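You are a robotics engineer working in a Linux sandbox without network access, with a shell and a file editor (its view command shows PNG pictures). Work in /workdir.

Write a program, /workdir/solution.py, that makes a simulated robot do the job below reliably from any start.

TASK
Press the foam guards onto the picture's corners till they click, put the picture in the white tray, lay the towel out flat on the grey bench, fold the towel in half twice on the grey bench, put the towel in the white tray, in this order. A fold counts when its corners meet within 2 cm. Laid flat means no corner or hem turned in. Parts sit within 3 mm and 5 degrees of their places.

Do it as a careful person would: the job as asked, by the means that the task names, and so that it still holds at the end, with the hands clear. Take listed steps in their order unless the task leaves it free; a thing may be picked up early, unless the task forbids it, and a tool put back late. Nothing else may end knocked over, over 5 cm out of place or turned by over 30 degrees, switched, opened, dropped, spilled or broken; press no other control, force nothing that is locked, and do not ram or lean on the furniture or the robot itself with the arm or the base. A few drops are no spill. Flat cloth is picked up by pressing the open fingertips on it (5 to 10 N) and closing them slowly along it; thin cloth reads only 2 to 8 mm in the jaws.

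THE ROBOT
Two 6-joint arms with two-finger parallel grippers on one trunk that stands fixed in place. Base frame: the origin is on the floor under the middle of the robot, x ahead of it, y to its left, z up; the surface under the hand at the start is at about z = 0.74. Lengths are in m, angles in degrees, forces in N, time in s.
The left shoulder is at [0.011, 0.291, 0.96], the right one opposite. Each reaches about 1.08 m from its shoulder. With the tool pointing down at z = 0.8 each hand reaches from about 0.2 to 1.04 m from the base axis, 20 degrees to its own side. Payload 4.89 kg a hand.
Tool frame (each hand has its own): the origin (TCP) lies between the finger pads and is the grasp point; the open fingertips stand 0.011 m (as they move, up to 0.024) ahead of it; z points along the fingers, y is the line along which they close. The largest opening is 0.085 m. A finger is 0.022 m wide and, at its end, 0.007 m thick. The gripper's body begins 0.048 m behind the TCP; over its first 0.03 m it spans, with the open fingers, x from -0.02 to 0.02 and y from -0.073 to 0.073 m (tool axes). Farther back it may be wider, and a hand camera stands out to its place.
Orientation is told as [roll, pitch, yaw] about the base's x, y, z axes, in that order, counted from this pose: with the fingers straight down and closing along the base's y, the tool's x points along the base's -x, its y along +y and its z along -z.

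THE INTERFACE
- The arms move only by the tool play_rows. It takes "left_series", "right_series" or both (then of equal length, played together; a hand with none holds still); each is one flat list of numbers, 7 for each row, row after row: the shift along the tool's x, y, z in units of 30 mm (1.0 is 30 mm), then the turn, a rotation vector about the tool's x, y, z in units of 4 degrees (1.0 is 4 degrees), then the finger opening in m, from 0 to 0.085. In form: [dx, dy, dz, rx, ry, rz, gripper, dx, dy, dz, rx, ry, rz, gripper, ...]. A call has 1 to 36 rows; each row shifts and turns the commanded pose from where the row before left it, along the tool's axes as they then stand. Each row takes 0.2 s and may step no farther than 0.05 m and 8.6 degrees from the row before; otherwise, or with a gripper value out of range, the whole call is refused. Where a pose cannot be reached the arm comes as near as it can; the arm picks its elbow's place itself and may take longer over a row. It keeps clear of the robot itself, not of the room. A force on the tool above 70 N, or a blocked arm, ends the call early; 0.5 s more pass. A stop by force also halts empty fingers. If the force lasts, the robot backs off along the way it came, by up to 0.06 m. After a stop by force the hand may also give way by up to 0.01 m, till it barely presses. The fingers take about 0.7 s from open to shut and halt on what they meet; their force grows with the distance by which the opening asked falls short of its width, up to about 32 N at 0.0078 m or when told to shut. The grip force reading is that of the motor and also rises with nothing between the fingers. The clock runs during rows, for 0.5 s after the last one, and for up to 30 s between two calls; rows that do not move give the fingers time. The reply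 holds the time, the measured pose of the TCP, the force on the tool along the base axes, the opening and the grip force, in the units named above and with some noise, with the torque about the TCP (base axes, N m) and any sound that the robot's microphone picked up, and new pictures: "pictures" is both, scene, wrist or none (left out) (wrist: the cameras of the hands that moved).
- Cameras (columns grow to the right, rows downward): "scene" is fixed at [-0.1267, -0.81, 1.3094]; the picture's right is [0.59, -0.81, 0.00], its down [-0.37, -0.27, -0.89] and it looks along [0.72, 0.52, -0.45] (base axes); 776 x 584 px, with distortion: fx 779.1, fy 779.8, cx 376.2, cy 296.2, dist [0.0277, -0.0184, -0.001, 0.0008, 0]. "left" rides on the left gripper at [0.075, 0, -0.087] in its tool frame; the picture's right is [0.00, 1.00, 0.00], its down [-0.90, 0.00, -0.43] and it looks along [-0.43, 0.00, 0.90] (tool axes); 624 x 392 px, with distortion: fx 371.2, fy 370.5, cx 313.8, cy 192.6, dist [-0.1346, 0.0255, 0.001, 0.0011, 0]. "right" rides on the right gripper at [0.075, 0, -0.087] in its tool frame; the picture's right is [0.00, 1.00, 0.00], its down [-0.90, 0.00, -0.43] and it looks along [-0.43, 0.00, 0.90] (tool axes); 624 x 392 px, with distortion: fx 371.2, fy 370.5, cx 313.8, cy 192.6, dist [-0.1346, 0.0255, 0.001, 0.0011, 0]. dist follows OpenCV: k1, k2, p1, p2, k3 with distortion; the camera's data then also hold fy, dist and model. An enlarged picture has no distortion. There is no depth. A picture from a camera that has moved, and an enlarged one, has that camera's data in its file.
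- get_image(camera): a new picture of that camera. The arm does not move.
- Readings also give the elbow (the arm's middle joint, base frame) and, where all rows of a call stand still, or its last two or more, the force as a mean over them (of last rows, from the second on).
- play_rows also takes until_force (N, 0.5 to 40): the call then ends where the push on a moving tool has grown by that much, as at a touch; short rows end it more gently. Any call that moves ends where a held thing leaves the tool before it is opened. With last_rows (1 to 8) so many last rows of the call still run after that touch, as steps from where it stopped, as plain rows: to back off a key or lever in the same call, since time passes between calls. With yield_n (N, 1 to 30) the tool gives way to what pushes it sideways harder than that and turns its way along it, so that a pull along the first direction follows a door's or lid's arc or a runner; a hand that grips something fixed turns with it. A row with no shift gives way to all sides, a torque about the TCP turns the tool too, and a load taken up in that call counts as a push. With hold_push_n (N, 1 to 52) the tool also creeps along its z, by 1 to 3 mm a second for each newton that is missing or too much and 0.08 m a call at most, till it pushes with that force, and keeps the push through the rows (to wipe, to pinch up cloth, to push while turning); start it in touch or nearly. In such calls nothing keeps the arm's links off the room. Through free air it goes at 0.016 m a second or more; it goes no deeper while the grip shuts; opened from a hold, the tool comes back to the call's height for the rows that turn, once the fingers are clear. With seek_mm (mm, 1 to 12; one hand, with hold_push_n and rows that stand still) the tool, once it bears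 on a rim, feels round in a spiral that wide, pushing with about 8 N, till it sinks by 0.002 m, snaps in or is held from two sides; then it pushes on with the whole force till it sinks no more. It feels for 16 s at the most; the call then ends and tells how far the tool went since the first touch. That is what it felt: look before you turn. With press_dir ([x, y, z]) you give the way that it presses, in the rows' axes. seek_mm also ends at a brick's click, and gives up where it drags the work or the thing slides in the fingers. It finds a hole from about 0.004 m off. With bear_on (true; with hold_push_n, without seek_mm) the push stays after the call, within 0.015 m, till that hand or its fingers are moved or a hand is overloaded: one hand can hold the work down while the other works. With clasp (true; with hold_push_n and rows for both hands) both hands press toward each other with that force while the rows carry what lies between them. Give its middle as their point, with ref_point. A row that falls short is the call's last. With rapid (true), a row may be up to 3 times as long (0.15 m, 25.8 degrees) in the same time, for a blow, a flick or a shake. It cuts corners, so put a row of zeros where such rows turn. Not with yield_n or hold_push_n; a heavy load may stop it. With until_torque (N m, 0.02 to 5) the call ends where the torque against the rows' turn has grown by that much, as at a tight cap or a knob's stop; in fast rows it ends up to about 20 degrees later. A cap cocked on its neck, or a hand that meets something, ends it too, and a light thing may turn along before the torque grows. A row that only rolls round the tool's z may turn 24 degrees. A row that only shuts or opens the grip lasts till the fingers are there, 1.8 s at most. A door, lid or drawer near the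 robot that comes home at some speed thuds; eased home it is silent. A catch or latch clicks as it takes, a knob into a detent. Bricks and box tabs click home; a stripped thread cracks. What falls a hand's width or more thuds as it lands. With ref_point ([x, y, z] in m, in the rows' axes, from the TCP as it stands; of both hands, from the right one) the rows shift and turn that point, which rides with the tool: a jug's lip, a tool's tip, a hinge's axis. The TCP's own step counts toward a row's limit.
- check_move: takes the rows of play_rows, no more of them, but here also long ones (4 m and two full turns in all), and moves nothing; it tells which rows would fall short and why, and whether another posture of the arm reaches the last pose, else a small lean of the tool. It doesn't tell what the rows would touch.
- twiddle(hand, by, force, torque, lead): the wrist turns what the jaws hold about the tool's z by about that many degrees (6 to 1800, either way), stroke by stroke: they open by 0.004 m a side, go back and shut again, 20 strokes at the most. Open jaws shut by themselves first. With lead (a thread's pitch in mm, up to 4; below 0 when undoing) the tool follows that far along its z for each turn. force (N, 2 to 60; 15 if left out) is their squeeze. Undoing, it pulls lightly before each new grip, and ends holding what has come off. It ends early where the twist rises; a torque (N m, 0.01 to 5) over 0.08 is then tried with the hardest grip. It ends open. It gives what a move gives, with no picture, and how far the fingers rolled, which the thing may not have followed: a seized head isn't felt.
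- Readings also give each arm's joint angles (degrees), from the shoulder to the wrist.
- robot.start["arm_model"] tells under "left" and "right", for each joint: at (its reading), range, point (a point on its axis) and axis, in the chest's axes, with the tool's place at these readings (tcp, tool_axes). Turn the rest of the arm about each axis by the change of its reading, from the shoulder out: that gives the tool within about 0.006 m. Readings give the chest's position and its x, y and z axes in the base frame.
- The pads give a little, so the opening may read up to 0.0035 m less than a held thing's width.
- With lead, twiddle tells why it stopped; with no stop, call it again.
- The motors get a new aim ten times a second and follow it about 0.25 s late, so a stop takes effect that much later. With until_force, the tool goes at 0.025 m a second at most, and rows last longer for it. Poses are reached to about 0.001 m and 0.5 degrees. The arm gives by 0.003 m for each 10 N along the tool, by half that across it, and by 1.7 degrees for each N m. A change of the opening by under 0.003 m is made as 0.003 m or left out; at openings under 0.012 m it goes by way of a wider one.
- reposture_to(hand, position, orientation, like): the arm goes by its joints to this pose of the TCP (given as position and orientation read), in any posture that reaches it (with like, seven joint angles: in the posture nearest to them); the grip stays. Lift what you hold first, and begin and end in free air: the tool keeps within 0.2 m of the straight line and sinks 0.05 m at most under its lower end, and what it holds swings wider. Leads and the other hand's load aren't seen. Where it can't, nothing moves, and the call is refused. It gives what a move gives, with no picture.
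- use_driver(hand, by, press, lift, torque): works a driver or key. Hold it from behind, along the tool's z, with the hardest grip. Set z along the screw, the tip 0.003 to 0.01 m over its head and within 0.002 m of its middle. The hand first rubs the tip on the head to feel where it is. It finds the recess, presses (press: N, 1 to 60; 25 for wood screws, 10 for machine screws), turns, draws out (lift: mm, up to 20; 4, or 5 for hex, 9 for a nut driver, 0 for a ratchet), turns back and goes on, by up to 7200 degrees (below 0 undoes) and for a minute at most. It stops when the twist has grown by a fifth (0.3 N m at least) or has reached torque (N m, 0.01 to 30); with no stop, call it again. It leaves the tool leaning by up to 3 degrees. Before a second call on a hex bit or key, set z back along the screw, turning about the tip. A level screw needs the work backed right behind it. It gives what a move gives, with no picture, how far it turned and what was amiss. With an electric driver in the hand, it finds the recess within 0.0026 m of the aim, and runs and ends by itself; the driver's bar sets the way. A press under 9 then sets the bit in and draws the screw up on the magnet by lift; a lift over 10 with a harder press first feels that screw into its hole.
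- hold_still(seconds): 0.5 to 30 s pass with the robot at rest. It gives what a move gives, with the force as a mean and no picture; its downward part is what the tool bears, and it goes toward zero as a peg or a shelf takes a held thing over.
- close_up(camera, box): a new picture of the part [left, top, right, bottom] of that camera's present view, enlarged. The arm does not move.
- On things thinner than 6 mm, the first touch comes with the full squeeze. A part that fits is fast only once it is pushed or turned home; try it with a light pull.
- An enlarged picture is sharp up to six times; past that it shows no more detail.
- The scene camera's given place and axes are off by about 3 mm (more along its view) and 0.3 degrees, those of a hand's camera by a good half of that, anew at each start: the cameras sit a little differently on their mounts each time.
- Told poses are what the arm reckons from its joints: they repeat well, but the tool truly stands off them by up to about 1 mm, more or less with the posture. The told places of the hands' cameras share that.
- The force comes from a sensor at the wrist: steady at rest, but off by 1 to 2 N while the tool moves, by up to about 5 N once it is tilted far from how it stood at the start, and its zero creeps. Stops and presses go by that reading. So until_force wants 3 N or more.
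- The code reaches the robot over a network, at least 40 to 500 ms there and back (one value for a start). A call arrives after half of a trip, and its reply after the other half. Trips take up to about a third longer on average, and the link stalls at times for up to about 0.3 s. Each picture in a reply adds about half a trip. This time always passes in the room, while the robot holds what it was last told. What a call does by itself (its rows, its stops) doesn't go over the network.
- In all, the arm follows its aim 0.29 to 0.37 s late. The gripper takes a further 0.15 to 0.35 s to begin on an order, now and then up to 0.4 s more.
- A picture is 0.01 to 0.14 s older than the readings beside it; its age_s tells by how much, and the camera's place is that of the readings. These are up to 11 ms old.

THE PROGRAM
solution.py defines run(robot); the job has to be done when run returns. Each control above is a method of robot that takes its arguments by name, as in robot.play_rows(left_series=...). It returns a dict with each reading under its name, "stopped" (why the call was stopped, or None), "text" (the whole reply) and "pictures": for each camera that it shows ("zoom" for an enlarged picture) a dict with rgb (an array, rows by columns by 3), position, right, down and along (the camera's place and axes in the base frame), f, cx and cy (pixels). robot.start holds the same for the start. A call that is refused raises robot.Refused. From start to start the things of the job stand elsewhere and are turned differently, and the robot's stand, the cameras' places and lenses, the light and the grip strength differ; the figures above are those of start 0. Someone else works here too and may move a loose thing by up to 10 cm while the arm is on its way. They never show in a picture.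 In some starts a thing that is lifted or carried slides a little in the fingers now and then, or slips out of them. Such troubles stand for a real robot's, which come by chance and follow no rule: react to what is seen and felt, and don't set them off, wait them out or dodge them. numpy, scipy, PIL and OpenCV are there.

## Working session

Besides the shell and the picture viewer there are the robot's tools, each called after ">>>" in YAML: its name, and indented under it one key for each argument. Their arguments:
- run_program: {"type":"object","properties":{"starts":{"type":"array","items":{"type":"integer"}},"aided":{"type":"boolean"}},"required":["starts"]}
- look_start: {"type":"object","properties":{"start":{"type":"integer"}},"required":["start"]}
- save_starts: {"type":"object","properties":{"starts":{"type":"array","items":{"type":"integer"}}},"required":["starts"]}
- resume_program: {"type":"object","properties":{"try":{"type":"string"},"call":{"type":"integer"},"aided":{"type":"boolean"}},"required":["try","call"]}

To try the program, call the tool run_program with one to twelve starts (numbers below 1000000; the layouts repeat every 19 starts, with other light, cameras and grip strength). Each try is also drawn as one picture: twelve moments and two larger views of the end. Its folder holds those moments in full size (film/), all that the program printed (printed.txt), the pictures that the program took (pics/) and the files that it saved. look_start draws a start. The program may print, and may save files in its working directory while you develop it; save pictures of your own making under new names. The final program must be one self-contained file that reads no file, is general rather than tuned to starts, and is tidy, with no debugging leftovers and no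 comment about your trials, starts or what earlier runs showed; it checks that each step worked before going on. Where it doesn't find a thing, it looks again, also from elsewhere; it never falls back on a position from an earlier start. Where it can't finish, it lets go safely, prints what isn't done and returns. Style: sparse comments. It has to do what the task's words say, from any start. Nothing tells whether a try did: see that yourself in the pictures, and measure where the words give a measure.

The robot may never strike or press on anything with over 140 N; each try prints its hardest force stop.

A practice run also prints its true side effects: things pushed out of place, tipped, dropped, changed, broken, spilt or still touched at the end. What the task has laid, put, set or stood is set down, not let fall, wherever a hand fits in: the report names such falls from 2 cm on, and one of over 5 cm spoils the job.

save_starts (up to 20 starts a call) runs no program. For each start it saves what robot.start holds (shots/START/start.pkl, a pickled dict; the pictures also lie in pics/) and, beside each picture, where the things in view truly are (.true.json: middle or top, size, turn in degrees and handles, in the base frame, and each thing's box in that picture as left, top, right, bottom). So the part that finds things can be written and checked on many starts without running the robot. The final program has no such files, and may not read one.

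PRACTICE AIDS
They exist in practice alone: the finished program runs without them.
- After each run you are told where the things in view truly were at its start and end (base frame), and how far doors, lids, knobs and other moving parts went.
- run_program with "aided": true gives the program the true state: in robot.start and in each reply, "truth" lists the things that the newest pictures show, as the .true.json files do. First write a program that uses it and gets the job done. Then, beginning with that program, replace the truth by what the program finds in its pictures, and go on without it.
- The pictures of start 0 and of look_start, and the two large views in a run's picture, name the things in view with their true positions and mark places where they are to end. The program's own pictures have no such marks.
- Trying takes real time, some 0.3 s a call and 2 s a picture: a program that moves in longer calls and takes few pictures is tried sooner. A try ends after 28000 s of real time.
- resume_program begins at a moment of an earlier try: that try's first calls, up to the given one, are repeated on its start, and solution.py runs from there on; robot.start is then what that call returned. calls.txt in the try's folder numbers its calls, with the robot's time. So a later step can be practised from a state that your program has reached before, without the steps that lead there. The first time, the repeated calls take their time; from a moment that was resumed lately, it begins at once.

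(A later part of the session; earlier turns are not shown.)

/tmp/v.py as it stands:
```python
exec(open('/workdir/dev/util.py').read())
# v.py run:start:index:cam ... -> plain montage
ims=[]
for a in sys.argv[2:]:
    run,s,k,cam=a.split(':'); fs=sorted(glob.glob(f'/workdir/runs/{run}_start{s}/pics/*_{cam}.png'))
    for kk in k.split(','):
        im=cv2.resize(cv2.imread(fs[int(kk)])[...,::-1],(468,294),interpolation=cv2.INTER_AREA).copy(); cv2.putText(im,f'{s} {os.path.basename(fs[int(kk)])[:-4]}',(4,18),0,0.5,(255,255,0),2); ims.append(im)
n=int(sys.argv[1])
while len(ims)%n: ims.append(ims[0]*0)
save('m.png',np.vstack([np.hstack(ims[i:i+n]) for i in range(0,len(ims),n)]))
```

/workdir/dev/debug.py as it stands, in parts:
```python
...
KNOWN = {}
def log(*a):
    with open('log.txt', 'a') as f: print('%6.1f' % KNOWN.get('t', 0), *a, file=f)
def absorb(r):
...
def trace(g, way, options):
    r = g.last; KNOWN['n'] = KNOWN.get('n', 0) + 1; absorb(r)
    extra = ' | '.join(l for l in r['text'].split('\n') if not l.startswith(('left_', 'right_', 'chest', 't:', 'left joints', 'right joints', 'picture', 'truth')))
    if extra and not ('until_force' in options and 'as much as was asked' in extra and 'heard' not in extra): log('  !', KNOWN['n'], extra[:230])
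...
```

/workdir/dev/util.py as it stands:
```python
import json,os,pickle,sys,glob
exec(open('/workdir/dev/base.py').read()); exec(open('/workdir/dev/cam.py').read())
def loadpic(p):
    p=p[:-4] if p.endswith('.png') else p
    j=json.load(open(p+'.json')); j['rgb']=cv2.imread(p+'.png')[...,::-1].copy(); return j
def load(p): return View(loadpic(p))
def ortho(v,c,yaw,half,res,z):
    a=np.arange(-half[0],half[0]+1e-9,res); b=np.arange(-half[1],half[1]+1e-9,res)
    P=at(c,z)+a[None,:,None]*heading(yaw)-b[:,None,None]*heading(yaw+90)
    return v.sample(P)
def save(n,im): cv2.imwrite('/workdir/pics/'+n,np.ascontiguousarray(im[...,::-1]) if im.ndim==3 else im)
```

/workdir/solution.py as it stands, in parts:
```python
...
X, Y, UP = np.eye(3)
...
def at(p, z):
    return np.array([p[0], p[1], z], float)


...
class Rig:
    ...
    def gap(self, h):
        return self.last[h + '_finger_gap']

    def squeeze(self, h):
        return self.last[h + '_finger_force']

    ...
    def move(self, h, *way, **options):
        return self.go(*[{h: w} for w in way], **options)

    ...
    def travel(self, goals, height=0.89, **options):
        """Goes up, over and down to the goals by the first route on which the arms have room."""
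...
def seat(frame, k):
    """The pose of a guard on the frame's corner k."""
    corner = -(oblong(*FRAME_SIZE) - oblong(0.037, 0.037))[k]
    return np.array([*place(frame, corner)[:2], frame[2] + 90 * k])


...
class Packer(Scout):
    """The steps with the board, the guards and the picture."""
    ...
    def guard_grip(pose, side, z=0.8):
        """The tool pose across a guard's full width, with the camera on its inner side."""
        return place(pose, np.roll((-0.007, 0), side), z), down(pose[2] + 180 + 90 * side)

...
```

```bash
cd /workdir; cut -c1-260 runs/022_start9/log.txt | tail -n +4| head -60; cut -c1-260 runs/022_start0/log.txt | tail -n +4 | head -60
```

```text
  55.1 mount left 14 [ 1.4 -0.8  3.1 -0.7  2.7  0.4] rms 0.15 ['(-1.6 1.1 0.2)', '(-0.7 1.4 0.2)', '(-1.3 1.8 0.4)', '(-1.4 1.8 0.2)']
  60.1 guard agree 0.70 (-1.1 1.5 0.2)
  64.9  grip 0.0311 14.9 [-0.3  0.1  0.6]
  67.1  over 0 0.0311 15.4 agree 0.76 0.66 (-0.9 1.7 0.1) (-1.4 2.4 -0.4) off [-0.7  0.1 -0.5]
  69.4  in 0.4 [0.  0.1 1.9]
  70.6  over 0 0.0311 15.4 agree 0.76 0.67 (-1.6 2.1 0.6) (-1.6 2.7 -0.5) off [ 0.6  0.9 -0. ]
  73.1  in 0.6 [-0.6 -0.2  1.2]
  74.3  over 0 0.0311 15.1 agree 0.76 0.68 (-1.3 1.4 0.4) (-1.5 2.8 -0.4) off [ 0.6 -1.3  0.3]
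  76.8  in 0.8 [-0.1 -0.2  1.2]
  94.2   ! 31 the left tool went since the first touch: [0.0041, 0.0, -0.0003]
  94.2  seek 4.1 [-0.1  3.8  7.7]
 101.4  press 8.9 False [ 2.   8.6 20. ]
 106.8  press 7.6 False [ 1.3  1.3 30.7]
 112.6  press 7.9 False [-5.5 -1.3 33.4]
 133.9 guard agree 0.80 (-1.5 1.0 0.2)
 138.6  grip 0.0311 13.9 [0.5 0.4 1.2]
 141.3  over 0 0.0311 13.9 agree 0.67 0.02 (-2.2 0.7 -0.1) (38.5 3.8 7.4) off [3.4 0.2 1.4]
 164.7 guard agree 0.76 (-1.4 1.2 0.4)
 169.4  grip 0.0316 14.0 [ 0.3 -0.2  0.9]
 172.0  over 0 0.0316 13.8 agree 0.65 1.00 (-1.9 -0.1 -0.7) (-1.3 0.8 0.4) off [-3.5 -1.   0.1]
 173.3  over 0 0.0316 13.8 agree 0.65 0.93 (-1.2 0.9 -0.6) (-1.4 1.1 0.6) off [-0.1  0.4  0.2]
 176.0  in 0.8 [0.6 0.  1.2]
 177.2  over 0 0.0316 14.0 agree 0.65 0.94 (-1.2 0.4 -0.4) (-1.5 1.2 0.5) off [ 0.7 -0.1 -0.1]
 179.8  in 0.9 [0.6 0.2 1. ]
 197.1   ! 72 the left tool went since the first touch: [-0.0012, 0.0034, -0.0009]
 197.1  seek 4.5 [ 2.6 -4.9  7.5]
 204.3  press 7.1 False [-5.   2.7 35.7]
 210.2  press 4.3 False [-6.1  3.5 34.8]
 215.8  press 7.8 False [-5.   1.3 35.6]
 235.0 guard agree 0.37 (-2.2 -0.2 -0.3)
 253.4 guard agree 0.38 (-2.2 -0.2 -0.3)
 272.3 guard agree 0.38 (-2.2 -0.1 -0.3)
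 290.9 guard agree 0.38 (-2.4 0.2 -0.4)
 309.7 guard agree 0.38 (-2.5 -0.2 -0.3)
 328.9 guard agree 0.38 (-2.4 -0.2 -0.3)
  52.8 mount left 15 [ 1.1 -0.   3.1  2.1  1.6  0.3] rms 0.18 ['(0.0 -0.2 0.6)', '(-0.9 -1.3 0.4)', '(-0.4 -0.2 0.2)', '(-0.2 -0.6 0.7)']
  60.3 guard agree 0.71 (-0.4 -0.5 0.5)
  64.2   ! 21 stops so far: 1, the hardest at 70 N | stopped in row 1 (left hand): the force on the tool passed its limit at 70 N (the readings are from after the stop); the commanded pose is now the measured one
  64.2  grip 0.0323 12.1 [-0.7  0.   1.1]
  66.5   ! 22 stops so far: 1, the hardest at 70 N
  66.5  over 2 0.032 12.5 agree 0.62 0.79 (-3.5 -0.1 1.4) (-0.3 -0.9 0.8) off [ 1.5 -0.1 -0.6]
  67.5   ! 23 stops so far: 1, the hardest at 70 N
  68.8  in -2.7 [0.4 0.1 0.4]
  70.0   ! 25 stops so far: 1, the hardest at 70 N
  70.0  over 2 0.032 13.1 agree 0.64 0.77 (-3.1 -0.8 0.2) (-0.2 -0.9 0.8) off [0.2 0.5 0.6]
  71.1   ! 26 stops so far: 1, the hardest at 70 N
  72.4  in -2.6 [ 0.4 -0.1  0.9]
  73.5   ! 28 stops so far: 1, the hardest at 70 N
  73.5  over 2 0.032 13.2 agree 0.72 0.76 (-3.0 -0.4 0.8) (-0.2 -0.9 0.8) off [ 0.1  0.2 -0. ]
  74.7   ! 29 stops so far: 1, the hardest at 70 N
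  75.9  in -2.6 [ 0.3 -0.5  1.3]
  93.2   ! 31 the left tool went since the first touch: [0.0001, -0.0034, -0.0004] | stops so far: 1, the hardest at 70 N
  93.2  seek -0.2 [1.9 0.1 6.1]
  94.4   ! 32 stops so far: 1, the hardest at 70 N
  94.4  over 2 0.032 12.7 agree 0.64 0.81 (-3.3 -0.5 0.6) (-0.3 -0.8 0.6) off [ 1.5  0.3 -0. ]
  95.5   ! 33 stops so far: 1, the hardest at 70 N
  96.7  in -2.5 [-0.5 -0.5  1.2]
 114.1   ! 35 the left tool went since the first touch: [0.0002, -0.0032, -0.0001] | stops so far: 1, the hardest at 70 N
 114.1  seek -0.3 [2.2 0.7 5.5]
 115.2   ! 36 stops so far: 1, the hardest at 70 N
 115.2  over 2 0.032 12.9 agree 0.74 0.81 (-3.5 -1.3 -0.1) (-1.3 -0.9 0.7) off [0.7 1.  0.8]
 116.3   ! 37 stops so far: 1, the hardest at 70 N
 117.5  in -2.3 [-0.3 -0.2  0.9]
 134.8   ! 39 the left tool went since the first touch: [0.0002, -0.0034, -0.0002] | stops so far: 1, the hardest at 70 N
 134.8  seek -0.2 [2.6 0.2 5.9]
 136.0   ! 40 stops so far: 1, the hardest at 70 N
 137.8   ! 41 stops so far: 1, the hardest at 70 N
 138.9   ! 42 stops so far: 1, the hardest at 70 N
 140.8   ! 43 stops so far: 1, the hardest at 70 N
 142.4   ! 44 stops so far: 1, the hardest at 70 N
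 144.9   ! 45 stops so far: 1, the hardest at 70 N
 147.3   ! 46 stops so far: 1, the hardest at 70 N
 147.3 guard agree 0.71 (-0.1 -0.6 -0.1)
 148.4   ! 47 stops so far: 1, the hardest at 70 N
 149.8   ! 48 stops so far: 1, the hardest at 70 N
 152.1   ! 49 stops so far: 1, the hardest at 70 N
 152.1  grip 0.032 13.4 [-1.3 -0.2  5.3]
 154.3   ! 50 stops so far: 1, the hardest at 70 N
 154.3  over 2 0.032 12.8 agree 0.67 0.72 (-3.2 -0.8 1.0) (-1.1 -0.9 0.6) off [ 1.5  0.6 -0.4]
 155.4   ! 51 stops so far: 1, the hardest at 70 N
 156.6  in -2.2 [ 0.2 -0.7  1.6]
 157.8   ! 53 stops so far: 1, the hardest at 70 N
 157.8  over 2 0.032 12.7 agree 0.74 0.79 (-2.5 -0.8 0.4) (-1.0 -0.8 0.6) off [-0.2  0.6  0.2]
 159.1   ! 54 stops so far: 1, the hardest at 70 N
 160.2  in -2.3 [ 0.  -0.7  1.7]
 161.4   ! 56 stops so far: 1, the hardest at 70 N
 161.4  over 2 0.032 12.8 agree 0.74 0.79 (-2.9 -0.8 0.6) (-1.1 -0.6 0.5) off [ 0.3 -1.3 -0.1]
 162.5   ! 57 stops so far: 1, the hardest at 70 N
 163.7  in -2.0 [0.4 0.  1.1]
 181.1   ! 59 the left tool went since the first touch: [0.0001, -0.0037, -0.0002] | stops so far: 1, the hardest at 70 N
 181.1  seek -0.1 [ 3.  -0.6  5.7]
 182.2   ! 60 stops so far: 1, the hardest at 70 N
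 182.2  over 2 0.0323 13.4 agree 0.62 0.81 (-2.9 -1.1 0.0) (-1.3 -1.1 0.7) off [1.  0.7 0.7]
 183.4   ! 61 stops so far: 1, the hardest at 70 N
 184.5  in -2.0 [ 0.1 -0.1  1.1]
```

```bash
cd /workdir; grep -l "corner guard" dev/e*.py; for r in 002 003 004 005 006 008 009 010 011 012 013 014 015; do f=$(ls -d runs/${r}_* | head -1); echo $f $(grep -c "corner guard" $f/solution.py) $(tail -1 $f/calls.txt); done; for s in 9 28 47 66 85 104 123 142 161 180 199 218; do echo -n "$s $(head -1 runs/009_start$s/log.txt | cut -c1-12): "; grep "grip t\| over t\| touch -\| touch [0-9]" runs/009_start$s/log.txt | sed 's/.* l \[[^,]*,[^,]*, \([0-9.]*\)\].*gap \([0-9.]*\) gf \([0-9.]*\).*/\1:\2/' | cut -c1-14 | tr '\n' ' '; echo; done; python3 /tmp/v.py 4 022:9:14,15,16,17:left 022:0:14,15,16,17:left
```

```text
dev/e1.py
dev/e15.py
dev/e8.py
runs/002_start0 1 12 11.2 s check_move
runs/003_start7 0 7 23.4 s play_rows
runs/004_start0 0 15 53.6 s play_rows
runs/005_start104 0 4 3.9 s play_rows
runs/006_start104 0 23 86.1 s play_rows
runs/008_start104 0 33 115.7 s play_rows
runs/009_start104 3 43 113.7 s play_rows
runs/010_start104 0 37 119.1 s play_rows
runs/011_start104 0 38 141.8 s play_rows
runs/012_start104 0 45 141.1 s play_rows
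runs/013_start104 0 40 136.2 s play_rows
runs/014_start47 0 54 111.1 s play_rows
runs/015_start47 0 55 141.7 s play_rows
9 V 0 (48, 0, : 0.7881:0.028 0.811:0.0473 0.7964:0.0476 0.7769:0.03 0.7974:0.0277 0.7975:0.0277 0.7773:0.028 0.7977:0.0277 0.7977:0.0277 0.7772:0.028 0.7978:0.0473 0.7957:0.0476 
28 V 1 (48, 0, : 0.7881:0.0276 0.8115:0.0472 0.8058:0.0476 0.7771:0.0288 0.7971:0.0276 0.7972:0.0276 0.7772:0.028 0.7974:0.028 0.7974:0.028 0.7772:0.0276 0.7977:0.0276 0.7977:0.0276 
47 V 2 (48, 1, : 0.7892:0.0289 0.8119:0.0473 0.7974:0.0476 0.7772:0.0292 0.7974:0.0289 0.7976:0.0289 0.7772:0.0299 0.7978:0.0292 0.7977:0.0292 0.777:0.0299 0.7976:0.0296 0.7975:0.0296 
66 V 3 (48, 1, : 0.7883:0.0304 0.8119:0.0477 0.8061:0.0477 0.7768:0.0316 0.7973:0.0295 0.7974:0.0295 0.7875:0.0301 0.8117:0.0295 0.8075:0.0295 0.7768:0.0301 0.798:0.0295 0.7977:0.0295 
85 V 4 (48, 1, : 0.7885:0.0284 0.8117:0.0472 0.8063:0.0476 0.7771:0.0292 0.7973:0.0284 0.7974:0.0288 0.7773:0.0292 0.7974:0.0288 0.7975:0.0288 0.7774:0.0288 0.798:0.0288 0.7979:0.0288 
104 V 5 (48, 0, : 0.7907:0.0 0.8439:0.0 0.7979:0.0 0.7768:0.0281 0.7971:0.0281 0.7972:0.0281 0.7769:0.0289 0.7986:0.0281 0.7978:0.0281 0.7768:0.0283 0.7975:0.0281 0.7975:0.0281 
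123 V 6 (29, 0, : 0.7834:0.0173 0.8071:0.0275 0.8012:0.0289 0.7776:0.018 0.7977:0.0177 0.7981:0.0177 0.7773:0.0177 0.7973:0.0173 0.7977:0.0173 0.7776:0.0177 0.7969:0.0279 0.7971:0.0289 
142 V 7 (29, 0, : 0.783:0.0172 0.8073:0.0277 0.8018:0.0287 0.7773:0.0191 0.7973:0.0182 0.7978:0.0182 0.7775:0.0175 0.7975:0.0172 0.7978:0.0172 0.7775:0.0182 0.7977:0.0175 0.798:0.0175 
161 V 8 (29, 1, : 0.7833:0.0168 0.8074:0.0275 0.8025:0.0288 0.7778:0.0173 0.7978:0.0168 0.7983:0.0168 0.7777:0.0173 0.7977:0.0168 0.7981:0.0168 0.7777:0.0173 0.7979:0.0168 0.7982:0.0168 
180 V 9 (29, 1, : 0.7833:0.0176 0.8068:0.0276 0.8022:0.0292 0.7774:0.0176 0.7975:0.0172 0.798:0.0172 0.7777:0.018 0.7976:0.0172 0.798:0.0172 0.7775:0.0184 0.7983:0.018 0.7983:0.018 
199 V 10 (29, 1,: 0.7834:0.0179 0.8078:0.028 0.8022:0.0291 0.7775:0.0192 0.7974:0.0179 0.7979:0.0184 0.7775:0.0192 0.797:0.0176 0.7974:0.0176 0.7774:0.0184 0.7976:0.0176 0.7979:0.0176 
218 V 11 (29, 0,: 0.7834:0.0176 0.807:0.0275 0.8013:0.0292 0.7774:0.0187 0.7976:0.0176 0.798:0.0176 0.7777:0.0187 0.7974:0.0176 0.7978:0.0176 0.7773:0.0203 0.798:0.0176 0.7983:0.0176 
```

View /workdir/pics/m.png

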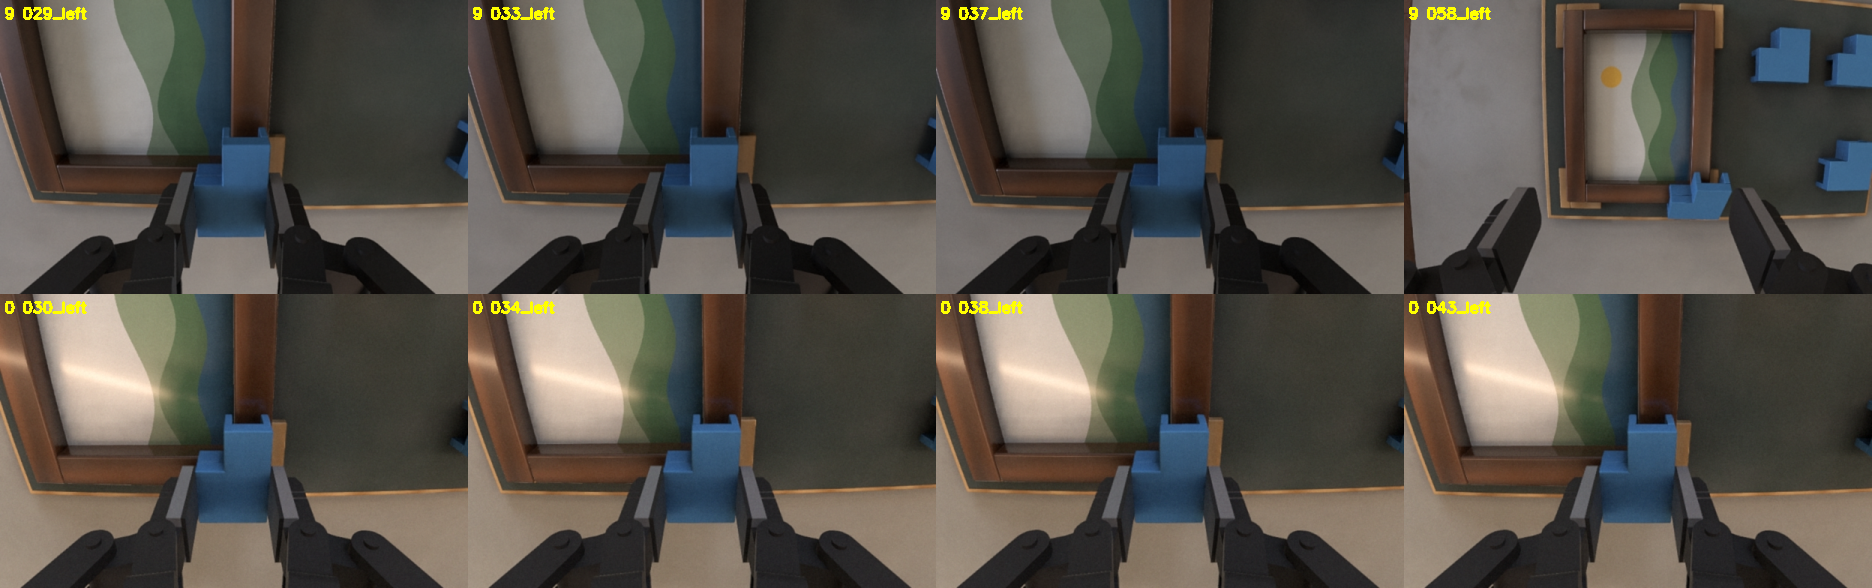

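```bash
cd /workdir; cat > dev/e16.py <<'E'
KEYS=[0.7138,0.4931,0.6388,0.261,-0.0556,0.2544,0.2633,0.2784,-0.1009,0.8288,-0.0365,1.0026]
def variant(robot):
    return int(np.argmin(np.abs(np.array(KEYS)-robot.start['pictures']['scene']['position'][0])))
V=[(0,0,0.0),(0,1,0.0),(1,0,0.0),(1,1,0.0),(2,0,0.0),(2,1,0.0),(3,0,0.0),(3,1,0.0),(0,1,0.04),(0,0,0.036),(0,1,0.028),(1,1,0.036)]
def run(robot):
    g=Packer(robot); absorb(robot.start); v=variant(robot); n,side,w=V[v]; log('V',V[v]); h='left'
    G=sorted([np.array([*t['centre'][:2],t['yaw']]) for t in KNOWN['corner guard']],key=lambda p:(round(p[1]*10),-p[0])); P=KNOWN['picture'][0]; F=np.array([*P['centre'][:2],P['yaw']])
    p,R=g.guard_grip(G[n],side,0.7835); g.travel({h:(p+0.03*UP,R,0.062)}); g.move(h,(p,))
    out=[]
    def note(tag): out.append('%s %.0f/%.0f'%(tag,g.gap(h)*1000,g.squeeze(h)))
    g.move(h,(None,None,w)); note('grip'); g.move(h,(p+0.04*UP,)); note('up'); g.move(h,(p+0.07*UP,)); note('high')
    for k in ((1,2,3,0) if v%4<2 else (3,2,1,0)):
        p,R=g.guard_grip(seat(F,k),side,0.8035)
        g.move(h,(at(g.pos[h],0.83),),(at(p,0.83),R)); note('| k%d'%k)
        g.move(h,(p+0.008*UP,)); note('8')
        g.move(h,(p+0.002*UP,),()); note('2')
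    log(*out)
E
cat dev/{base,debug,kin,rig,see,things,cloth,scout,rigid,e16}.py > solution.py; sed -i "s/'left joints', 'right joints', 'picture'/'left joints', 'right joints', 'stops so far', 'picture'/" dev/debug.py
```

```text
(no output)
```

>>> run_program:
  starts: [9,28,47,66,85,104,123,142,161,180,199,218]
  aided: true

```text
start 9: the program ran to its end; ended at 35 s after 17 calls; force stops 0; side effects: picture guard0 is still touched; picture: runs/023_start9/film.png
truly, at the start (base frame, m): corner guard middle [0.774, 0.004, 0.763], turned 96.0 degrees; corner guard middle [0.699, -0.004, 0.763], turned 96.0 degrees; corner guard middle [0.764, 0.103, 0.763], turned 96.0 degrees; corner guard middle [0.688, 0.095, 0.763], turned 96.0 degrees; picture middle [0.566, 0.032, 0.764], turned 96.0 degrees; white tray top [0.516, -0.661, 0.744], turned -94.0 degrees; towel middle [0.536, -0.218, 0.761], its own corners [[0.495, -0.244, 0.743], [0.578, -0.324, 0.743], [0.561, -0.082, 0.743], [0.383, -0.206, 0.743]], 29% lying open; grey bench top [0.72, -0.32, 0.74], turned -90.0 degrees; picture board middle [0.644, 0.04, 0.749], turned 96.0 degrees; white tray middle [0.516, -0.661, 0.767], turned -94.0 degrees
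truly, at the end (base frame, m): corner guard middle [0.619, -0.03, 0.784], turned 96.0 degrees; corner guard middle [0.699, -0.004, 0.763], turned 96.0 degrees; corner guard middle [0.764, 0.103, 0.763], turned 96.0 degrees; corner guard middle [0.688, 0.095, 0.763], turned 96.0 degrees; picture middle [0.566, 0.032, 0.764], turned 96.0 degrees; white tray top [0.516, -0.661, 0.744], turned -94.0 degrees; towel middle [0.536, -0.218, 0.761], its own corners [[0.495, -0.244, 0.743], [0.578, -0.324, 0.743], [0.561, -0.082, 0.743], [0.383, -0.206, 0.743]], 29% lying open; grey bench top [0.72, -0.32, 0.74], turned -90.0 degrees; picture board middle [0.644, 0.04, 0.749], turned 96.0 degrees; white tray middle [0.516, -0.661, 0.767], turned -94.0 degrees

start 28: the program ran to its end; ended at 39 s after 17 calls; force stops 0; side effects: picture guard0 is still touched; picture: runs/023_start28/film.png
truly, at the start (base frame, m): corner guard middle [0.774, 0.004, 0.763], turned 96.0 degrees; corner guard middle [0.699, -0.004, 0.763], turned 96.0 degrees; corner guard middle [0.764, 0.104, 0.763], turned 96.0 degrees; corner guard middle [0.688, 0.096, 0.763], turned 96.0 degrees; picture middle [0.566, 0.032, 0.764], turned 96.0 degrees; white tray top [0.516, -0.66, 0.744], turned -94.0 degrees; towel middle [0.536, -0.218, 0.761], its own corners [[0.495, -0.244, 0.743], [0.578, -0.324, 0.743], [0.562, -0.082, 0.743], [0.383, -0.206, 0.743]], 29% lying open; grey bench top [0.72, -0.32, 0.74], turned -90.0 degrees; picture board middle [0.644, 0.04, 0.749], turned 96.0 degrees; white tray middle [0.516, -0.66, 0.767], turned -94.0 degrees
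truly, at the end (base frame, m): corner guard middle [0.621, -0.029, 0.786], turned 96.0 degrees; corner guard middle [0.699, -0.004, 0.763], turned 96.0 degrees; corner guard middle [0.764, 0.104, 0.763], turned 96.0 degrees; corner guard middle [0.688, 0.096, 0.763], turned 96.0 degrees; picture middle [0.566, 0.032, 0.764], turned 96.0 degrees; white tray top [0.516, -0.66, 0.744], turned -94.0 degrees; towel middle [0.536, -0.218, 0.761], its own corners [[0.495, -0.244, 0.743], [0.578, -0.324, 0.743], [0.562, -0.082, 0.743], [0.383, -0.206, 0.743]], 29% lying open; grey bench top [0.72, -0.32, 0.74], turned -90.0 degrees; picture board middle [0.644, 0.04, 0.749], turned 96.0 degrees; white tray middle [0.516, -0.66, 0.767], turned -94.0 degrees

start 47: the program ran to its end; ended at 35 s after 17 calls; force stops 0; side effects: picture guard1 is still touched; picture: runs/023_start47/film.png
truly, at the start (base frame, m): corner guard middle [0.774, 0.004, 0.763], turned 96.0 degrees; corner guard middle [0.699, -0.004, 0.763], turned 96.0 degrees; corner guard middle [0.764, 0.103, 0.763], turned 96.0 degrees; corner guard middle [0.688, 0.095, 0.763], turned 96.0 degrees; picture middle [0.566, 0.032, 0.764], turned 96.0 degrees; white tray top [0.516, -0.661, 0.744], turned -94.0 degrees; towel middle [0.536, -0.218, 0.761], its own corners [[0.495, -0.244, 0.743], [0.578, -0.324, 0.743], [0.561, -0.082, 0.743], [0.383, -0.206, 0.743]], 29% lying open; grey bench top [0.72, -0.32, 0.74], turned -90.0 degrees; picture board middle [0.644, 0.04, 0.749], turned 96.0 degrees; white tray middle [0.516, -0.661, 0.767], turned -94.0 degrees
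truly, at the end (base frame, m): corner guard middle [0.774, 0.004, 0.763], turned 96.0 degrees; corner guard middle [0.619, -0.029, 0.788], turned 96.0 degrees; corner guard middle [0.764, 0.103, 0.763], turned 96.0 degrees; corner guard middle [0.688, 0.095, 0.763], turned 96.0 degrees; picture middle [0.566, 0.032, 0.764], turned 96.0 degrees; white tray top [0.516, -0.661, 0.744], turned -94.0 degrees; towel middle [0.536, -0.218, 0.761], its own corners [[0.495, -0.244, 0.743], [0.578, -0.324, 0.743], [0.561, -0.082, 0.743], [0.383, -0.206, 0.743]], 29% lying open; grey bench top [0.72, -0.32, 0.74], turned -90.0 degrees; picture board middle [0.644, 0.04, 0.749], turned 96.0 degrees; white tray middle [0.516, -0.661, 0.767], turned -94.0 degrees

start 66: the program ran to its end; ended at 36 s after 17 calls; force stops 0; side effects: picture guard1 is still touched; picture: runs/023_start66/film.png
truly, at the start (base frame, m): corner guard middle [0.774, 0.004, 0.763], turned 96.0 degrees; corner guard middle [0.699, -0.004, 0.763], turned 96.0 degrees; corner guard middle [0.764, 0.104, 0.763], turned 96.0 degrees; corner guard middle [0.688, 0.096, 0.763], turned 96.0 degrees; picture middle [0.566, 0.032, 0.764], turned 96.0 degrees; white tray top [0.516, -0.66, 0.744], turned -94.0 degrees; towel middle [0.536, -0.218, 0.761], its own corners [[0.495, -0.244, 0.743], [0.578, -0.324, 0.743], [0.562, -0.082, 0.743], [0.383, -0.206, 0.743]], 29% lying open; grey bench top [0.72, -0.32, 0.74], turned -90.0 degrees; picture board middle [0.644, 0.04, 0.749], turned 96.0 degrees; white tray middle [0.516, -0.66, 0.767], turned -94.0 degrees
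truly, at the end (base frame, m): corner guard middle [0.774, 0.004, 0.763], turned 96.0 degrees; corner guard middle [0.619, -0.03, 0.784], turned 96.0 degrees; corner guard middle [0.764, 0.104, 0.763], turned 96.0 degrees; corner guard middle [0.688, 0.095, 0.763], turned 96.0 degrees; picture middle [0.566, 0.032, 0.764], turned 96.0 degrees; white tray top [0.516, -0.66, 0.744], turned -94.0 degrees; towel middle [0.536, -0.218, 0.761], its own corners [[0.495, -0.244, 0.743], [0.578, -0.324, 0.743], [0.562, -0.082, 0.743], [0.383, -0.206, 0.743]], 29% lying open; grey bench top [0.72, -0.32, 0.74], turned -90.0 degrees; picture board middle [0.644, 0.04, 0.749], turned 96.0 degrees; white tray middle [0.516, -0.66, 0.767], turned -94.0 degrees

start 85: the program ran to its end; ended at 39 s after 17 calls; force stops 0; side effects: picture guard2 is still touched; picture: runs/023_start85/film.png
truly, at the start (base frame, m): corner guard middle [0.774, 0.004, 0.763], turned 96.0 degrees; corner guard middle [0.699, -0.004, 0.763], turned 96.0 degrees; corner guard middle [0.764, 0.103, 0.763], turned 96.0 degrees; corner guard middle [0.688, 0.095, 0.763], turned 96.0 degrees; picture middle [0.566, 0.032, 0.764], turned 96.0 degrees; white tray top [0.516, -0.661, 0.744], turned -94.0 degrees; towel middle [0.536, -0.218, 0.761], its own corners [[0.495, -0.244, 0.743], [0.578, -0.324, 0.743], [0.561, -0.082, 0.743], [0.383, -0.206, 0.743]], 29% lying open; grey bench top [0.72, -0.32, 0.74], turned -90.0 degrees; picture board middle [0.644, 0.04, 0.749], turned 96.0 degrees; white tray middle [0.516, -0.661, 0.767], turned -94.0 degrees
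truly, at the end (base frame, m): corner guard middle [0.774, 0.004, 0.763], turned 96.0 degrees; corner guard middle [0.699, -0.004, 0.763], turned 96.0 degrees; corner guard middle [0.62, -0.031, 0.785], turned 96.0 degrees; corner guard middle [0.688, 0.095, 0.763], turned 96.0 degrees; picture middle [0.566, 0.032, 0.764], turned 96.0 degrees; white tray top [0.516, -0.661, 0.744], turned -94.0 degrees; towel middle [0.536, -0.218, 0.761], its own corners [[0.495, -0.244, 0.743], [0.578, -0.324, 0.743], [0.561, -0.082, 0.743], [0.383, -0.206, 0.743]], 29% lying open; grey bench top [0.72, -0.32, 0.74], turned -90.0 degrees; picture board middle [0.644, 0.04, 0.749], turned 96.0 degrees; white tray middle [0.516, -0.661, 0.767], turned -94.0 degrees

start 104: the program ran to its end; ended at 34 s after 17 calls; force stops 0; side effects: picture guard2 is still touched; picture: runs/023_start104/film.png
truly, at the start (base frame, m): corner guard middle [0.774, 0.004, 0.763], turned 96.0 degrees; corner guard middle [0.699, -0.004, 0.763], turned 96.0 degrees; corner guard middle [0.764, 0.104, 0.763], turned 96.0 degrees; corner guard middle [0.688, 0.096, 0.763], turned 96.0 degrees; picture middle [0.566, 0.032, 0.764], turned 96.0 degrees; white tray top [0.516, -0.66, 0.744], turned -94.0 degrees; towel middle [0.536, -0.218, 0.761], its own corners [[0.495, -0.244, 0.743], [0.578, -0.324, 0.743], [0.562, -0.082, 0.743], [0.383, -0.206, 0.743]], 29% lying open; grey bench top [0.72, -0.32, 0.74], turned -90.0 degrees; picture board middle [0.644, 0.04, 0.749], turned 96.0 degrees; white tray middle [0.516, -0.66, 0.767], turned -94.0 degrees
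truly, at the end (base frame, m): corner guard middle [0.774, 0.004, 0.763], turned 96.0 degrees; corner guard middle [0.699, -0.004, 0.763], turned 96.0 degrees; corner guard middle [0.619, -0.029, 0.784], turned 96.0 degrees; corner guard middle [0.688, 0.096, 0.763], turned 96.0 degrees; picture middle [0.567, 0.032, 0.764], turned 96.0 degrees; white tray top [0.516, -0.66, 0.744], turned -94.0 degrees; towel middle [0.536, -0.218, 0.761], its own corners [[0.495, -0.244, 0.743], [0.578, -0.324, 0.743], [0.562, -0.082, 0.743], [0.383, -0.206, 0.743]], 29% lying open; grey bench top [0.72, -0.32, 0.74], turned -90.0 degrees; picture board middle [0.644, 0.04, 0.749], turned 96.0 degrees; white tray middle [0.516, -0.66, 0.767], turned -94.0 degrees

start 123: the program ran to its end; ended at 37 s after 17 calls; force stops 0; side effects: picture guard3 is still touched; picture: runs/023_start123/film.png
truly, at the start (base frame, m): corner guard middle [0.774, 0.004, 0.763], turned 96.0 degrees; corner guard middle [0.699, -0.004, 0.763], turned 96.0 degrees; corner guard middle [0.764, 0.103, 0.763], turned 96.0 degrees; corner guard middle [0.688, 0.095, 0.763], turned 96.0 degrees; picture middle [0.566, 0.032, 0.764], turned 96.0 degrees; white tray top [0.516, -0.661, 0.744], turned -94.0 degrees; towel middle [0.536, -0.218, 0.761], its own corners [[0.495, -0.244, 0.743], [0.578, -0.324, 0.743], [0.561, -0.082, 0.743], [0.383, -0.206, 0.743]], 29% lying open; grey bench top [0.72, -0.32, 0.74], turned -90.0 degrees; picture board middle [0.644, 0.04, 0.749], turned 96.0 degrees; white tray middle [0.516, -0.661, 0.767], turned -94.0 degrees
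truly, at the end (base frame, m): corner guard middle [0.774, 0.004, 0.763], turned 96.0 degrees; corner guard middle [0.699, -0.004, 0.763], turned 96.0 degrees; corner guard middle [0.764, 0.103, 0.763], turned 96.0 degrees; corner guard middle [0.618, -0.028, 0.784], turned 97.0 degrees; picture middle [0.566, 0.032, 0.764], turned 96.0 degrees; white tray top [0.516, -0.661, 0.744], turned -94.0 degrees; towel middle [0.536, -0.218, 0.761], its own corners [[0.495, -0.244, 0.743], [0.578, -0.324, 0.743], [0.561, -0.082, 0.743], [0.383, -0.206, 0.743]], 29% lying open; grey bench top [0.72, -0.32, 0.74], turned -90.0 degrees; picture board middle [0.644, 0.04, 0.749], turned 96.0 degrees; white tray middle [0.516, -0.661, 0.767], turned -94.0 degrees

start 142: the program ran to its end; ended at 35 s after 17 calls; force stops 0; side effects: picture guard3 is still touched; picture: runs/023_start142/film.png
truly, at the start (base frame, m): corner guard middle [0.774, 0.004, 0.763], turned 96.0 degrees; corner guard middle [0.699, -0.004, 0.763], turned 96.0 degrees; corner guard middle [0.764, 0.104, 0.763], turned 96.0 degrees; corner guard middle [0.688, 0.096, 0.763], turned 96.0 degrees; picture middle [0.566, 0.032, 0.764], turned 96.0 degrees; white tray top [0.516, -0.66, 0.744], turned -94.0 degrees; towel middle [0.536, -0.218, 0.761], its own corners [[0.495, -0.244, 0.743], [0.578, -0.324, 0.743], [0.562, -0.082, 0.743], [0.383, -0.206, 0.743]], 29% lying open; grey bench top [0.72, -0.32, 0.74], turned -90.0 degrees; picture board middle [0.644, 0.04, 0.749], turned 96.0 degrees; white tray middle [0.516, -0.66, 0.767], turned -94.0 degrees
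truly, at the end (base frame, m): corner guard middle [0.774, 0.004, 0.763], turned 96.0 degrees; corner guard middle [0.699, -0.004, 0.763], turned 96.0 degrees; corner guard middle [0.764, 0.104, 0.763], turned 96.0 degrees; corner guard middle [0.619, -0.03, 0.788], turned 96.0 degrees; picture middle [0.566, 0.032, 0.764], turned 96.0 degrees; white tray top [0.516, -0.66, 0.744], turned -94.0 degrees; towel middle [0.536, -0.218, 0.761], its own corners [[0.495, -0.244, 0.743], [0.578, -0.324, 0.743], [0.562, -0.082, 0.743], [0.383, -0.206, 0.743]], 29% lying open; grey bench top [0.72, -0.32, 0.74], turned -90.0 degrees; picture board middle [0.644, 0.04, 0.749], turned 96.0 degrees; white tray middle [0.516, -0.66, 0.767], turned -94.0 degrees

start 161: the program ran to its end; ended at 37 s after 17 calls; force stops 0; side effects: picture guard0 is still touched; picture: runs/023_start161/film.png
truly, at the start (base frame, m): corner guard middle [0.774, 0.004, 0.763], turned 96.0 degrees; corner guard middle [0.699, -0.004, 0.763], turned 96.0 degrees; corner guard middle [0.764, 0.104, 0.763], turned 96.0 degrees; corner guard middle [0.688, 0.096, 0.763], turned 96.0 degrees; picture middle [0.566, 0.032, 0.764], turned 96.0 degrees; white tray top [0.516, -0.66, 0.744], turned -94.0 degrees; towel middle [0.536, -0.218, 0.761], its own corners [[0.495, -0.244, 0.743], [0.578, -0.324, 0.743], [0.562, -0.082, 0.743], [0.383, -0.206, 0.743]], 29% lying open; grey bench top [0.72, -0.32, 0.74], turned -90.0 degrees; picture board middle [0.644, 0.04, 0.749], turned 96.0 degrees; white tray middle [0.516, -0.66, 0.767], turned -94.0 degrees
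truly, at the end (base frame, m): corner guard middle [0.62, -0.029, 0.786], turned 96.0 degrees; corner guard middle [0.699, -0.004, 0.763], turned 96.0 degrees; corner guard middle [0.764, 0.104, 0.763], turned 96.0 degrees; corner guard middle [0.688, 0.096, 0.763], turned 96.0 degrees; picture middle [0.566, 0.032, 0.764], turned 96.0 degrees; white tray top [0.516, -0.66, 0.744], turned -94.0 degrees; towel middle [0.536, -0.218, 0.761], its own corners [[0.495, -0.244, 0.743], [0.578, -0.324, 0.743], [0.562, -0.082, 0.743], [0.383, -0.206, 0.743]], 29% lying open; grey bench top [0.72, -0.32, 0.74], turned -90.0 degrees; picture board middle [0.644, 0.04, 0.749], turned 96.0 degrees; white tray middle [0.516, -0.66, 0.767], turned -94.0 degrees

start 180: the program ran to its end; ended at 34 s after 17 calls; force stops 0; side effects: picture guard0 is still touched; picture: runs/023_start180/film.png
truly, at the start (base frame, m): corner guard middle [0.774, 0.004, 0.763], turned 96.0 degrees; corner guard middle [0.699, -0.004, 0.763], turned 96.0 degrees; corner guard middle [0.764, 0.103, 0.763], turned 96.0 degrees; corner guard middle [0.688, 0.095, 0.763], turned 96.0 degrees; picture middle [0.566, 0.032, 0.764], turned 96.0 degrees; white tray top [0.516, -0.661, 0.744], turned -94.0 degrees; towel middle [0.536, -0.218, 0.761], its own corners [[0.495, -0.244, 0.743], [0.578, -0.324, 0.743], [0.561, -0.082, 0.743], [0.383, -0.206, 0.743]], 29% lying open; grey bench top [0.72, -0.32, 0.74], turned -90.0 degrees; picture board middle [0.644, 0.04, 0.749], turned 96.0 degrees; white tray middle [0.516, -0.661, 0.767], turned -94.0 degrees
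truly, at the end (base frame, m): corner guard middle [0.62, -0.029, 0.782], turned 96.0 degrees; corner guard middle [0.699, -0.004, 0.763], turned 96.0 degrees; corner guard middle [0.764, 0.103, 0.763], turned 96.0 degrees; corner guard middle [0.688, 0.095, 0.763], turned 96.0 degrees; picture middle [0.566, 0.032, 0.764], turned 96.0 degrees; white tray top [0.516, -0.661, 0.744], turned -94.0 degrees; towel middle [0.536, -0.218, 0.761], its own corners [[0.495, -0.244, 0.743], [0.578, -0.324, 0.743], [0.561, -0.082, 0.743], [0.383, -0.206, 0.743]], 29% lying open; grey bench top [0.72, -0.32, 0.74], turned -90.0 degrees; picture board middle [0.644, 0.04, 0.749], turned 96.0 degrees; white tray middle [0.516, -0.661, 0.767], turned -94.0 degrees

start 199: the program ran to its end; ended at 34 s after 17 calls; force stops 0; side effects: picture guard0 is still touched; picture: runs/023_start199/film.png
truly, at the start (base frame, m): corner guard middle [0.774, 0.004, 0.763], turned 96.0 degrees; corner guard middle [0.699, -0.004, 0.763], turned 96.0 degrees; corner guard middle [0.764, 0.103, 0.763], turned 96.0 degrees; corner guard middle [0.688, 0.095, 0.763], turned 96.0 degrees; picture middle [0.566, 0.032, 0.764], turned 96.0 degrees; white tray top [0.516, -0.661, 0.744], turned -94.0 degrees; towel middle [0.536, -0.218, 0.761], its own corners [[0.495, -0.244, 0.743], [0.578, -0.324, 0.743], [0.561, -0.082, 0.743], [0.383, -0.206, 0.743]], 29% lying open; grey bench top [0.72, -0.32, 0.74], turned -90.0 degrees; picture board middle [0.644, 0.04, 0.749], turned 96.0 degrees; white tray middle [0.516, -0.661, 0.767], turned -94.0 degrees
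truly, at the end (base frame, m): corner guard middle [0.619, -0.03, 0.786], turned 96.0 degrees; corner guard middle [0.699, -0.004, 0.763], turned 96.0 degrees; corner guard middle [0.764, 0.103, 0.763], turned 96.0 degrees; corner guard middle [0.688, 0.095, 0.763], turned 96.0 degrees; picture middle [0.566, 0.032, 0.764], turned 96.0 degrees; white tray top [0.516, -0.661, 0.744], turned -94.0 degrees; towel middle [0.536, -0.218, 0.761], its own corners [[0.495, -0.244, 0.743], [0.578, -0.324, 0.743], [0.561, -0.082, 0.743], [0.383, -0.206, 0.743]], 29% lying open; grey bench top [0.72, -0.32, 0.74], turned -90.0 degrees; picture board middle [0.644, 0.04, 0.749], turned 96.0 degrees; white tray middle [0.516, -0.661, 0.767], turned -94.0 degrees

start 218: the program ran to its end; ended at 36 s after 17 calls; force stops 0; side effects: picture guard1 is still touched; picture: runs/023_start218/film.png
truly, at the start (base frame, m): corner guard middle [0.774, 0.004, 0.763], turned 96.0 degrees; corner guard middle [0.699, -0.004, 0.763], turned 96.0 degrees; corner guard middle [0.764, 0.104, 0.763], turned 96.0 degrees; corner guard middle [0.688, 0.096, 0.763], turned 96.0 degrees; picture middle [0.566, 0.032, 0.764], turned 96.0 degrees; white tray top [0.516, -0.66, 0.744], turned -94.0 degrees; towel middle [0.536, -0.218, 0.761], its own corners [[0.495, -0.244, 0.743], [0.578, -0.324, 0.743], [0.562, -0.082, 0.743], [0.383, -0.206, 0.743]], 29% lying open; grey bench top [0.72, -0.32, 0.74], turned -90.0 degrees; picture board middle [0.644, 0.04, 0.749], turned 96.0 degrees; white tray middle [0.516, -0.66, 0.767], turned -94.0 degrees
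truly, at the end (base frame, m): corner guard middle [0.774, 0.004, 0.763], turned 96.0 degrees; corner guard middle [0.619, -0.03, 0.786], turned 96.0 degrees; corner guard middle [0.764, 0.104, 0.763], turned 96.0 degrees; corner guard middle [0.688, 0.096, 0.763], turned 96.0 degrees; picture middle [0.566, 0.032, 0.764], turned 96.0 degrees; white tray top [0.516, -0.66, 0.744], turned -94.0 degrees; towel middle [0.536, -0.218, 0.761], its own corners [[0.495, -0.244, 0.743], [0.578, -0.324, 0.743], [0.562, -0.082, 0.743], [0.383, -0.206, 0.743]], 29% lying open; grey bench top [0.72, -0.32, 0.74], turned -90.0 degrees; picture board middle [0.644, 0.04, 0.749], turned 96.0 degrees; white tray middle [0.516, -0.66, 0.767], turned -94.0 degrees
```

```bash
cd /workdir; for s in 9 28 47 66 85 104 123 142 161 180 199 218; do cut -c8-200 runs/023_start$s/log.txt; done
```

```text
V (0, 0, 0.0)
grip 28/39 up 28/39 high 28/39 | k1 28/39 8 28/39 2 28/39 | k2 28/39 8 28/39 2 28/38 | k3 28/39 8 28/39 2 28/39 | k0 28/39 8 41/40 2 47/39
V (0, 1, 0.0)
grip 27/40 up 27/40 high 27/39 | k1 27/40 8 27/40 2 27/40 | k2 28/40 8 28/40 2 28/40 | k3 28/40 8 28/40 2 28/40 | k0 28/40 8 41/41 2 48/40
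V (1, 0, 0.0)
grip 29/25 up 29/26 high 29/26 | k3 29/25 8 47/26 2 48/27 | k2 48/27 8 48/27 2 48/27 | k1 48/27 8 48/27 2 48/27 | k0 48/26 8 48/28 2 48/27
V (1, 1, 0.0)
grip 29/23 up 29/23 high 29/22 | k3 29/22 8 47/24 2 48/24 | k2 48/24 8 48/24 2 48/23 | k1 48/24 8 48/24 2 48/24 | k0 48/24 8 48/24 2 48/24
V (2, 0, 0.0)
grip 28/31 up 28/32 high 28/31 | k1 28/31 8 48/33 2 48/33 | k2 48/33 8 48/33 2 48/32 | k3 48/32 8 48/33 2 48/33 | k0 48/33 8 48/32 2 48/33
V (2, 1, 0.0)
grip 28/36 up 28/37 high 28/37 | k1 28/37 8 42/39 2 48/36 | k2 48/37 8 48/37 2 48/37 | k3 48/37 8 48/37 2 48/37 | k0 48/37 8 48/37 2 48/37
V (3, 0, 0.0)
grip 28/34 up 28/34 high 28/34 | k3 28/34 8 28/34 2 28/34 | k2 28/34 8 42/36 2 48/34 | k1 48/34 8 48/33 2 48/34 | k0 48/34 8 48/34 2 48/34
V (3, 1, 0.0)
grip 28/32 up 28/32 high 28/32 | k3 28/32 8 28/32 2 28/32 | k2 28/32 8 41/33 2 48/32 | k1 48/32 8 48/32 2 48/32 | k0 48/31 8 48/32 2 48/32
V (0, 1, 0.04)
grip 41/2 up 41/2 high 41/3 | k1 41/2 8 41/3 2 41/2 | k2 41/2 8 41/2 2 41/2 | k3 41/2 8 41/3 2 41/3 | k0 41/2 8 46/14 2 48/26
V (0, 0, 0.036)
grip 38/5 up 38/5 high 38/5 | k1 38/4 8 38/5 2 38/5 | k2 38/4 8 38/5 2 38/5 | k3 38/4 8 38/4 2 38/5 | k0 38/5 8 48/31 2 48/30
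V (0, 1, 0.028)
grip 33/12 up 33/11 high 33/12 | k3 33/11 8 33/11 2 33/11 | k2 33/12 8 33/12 2 33/12 | k1 32/12 8 33/11 2 32/11 | k0 32/11 8 44/27 2 48/26
V (1, 1, 0.036)
grip 38/5 up 38/4 high 38/4 | k3 38/4 8 44/17 2 48/26 | k2 48/26 8 48/26 2 48/26 | k1 48/27 8 48/27 2 48/27 | k0 48/27 8 48/27 2 48/27
```

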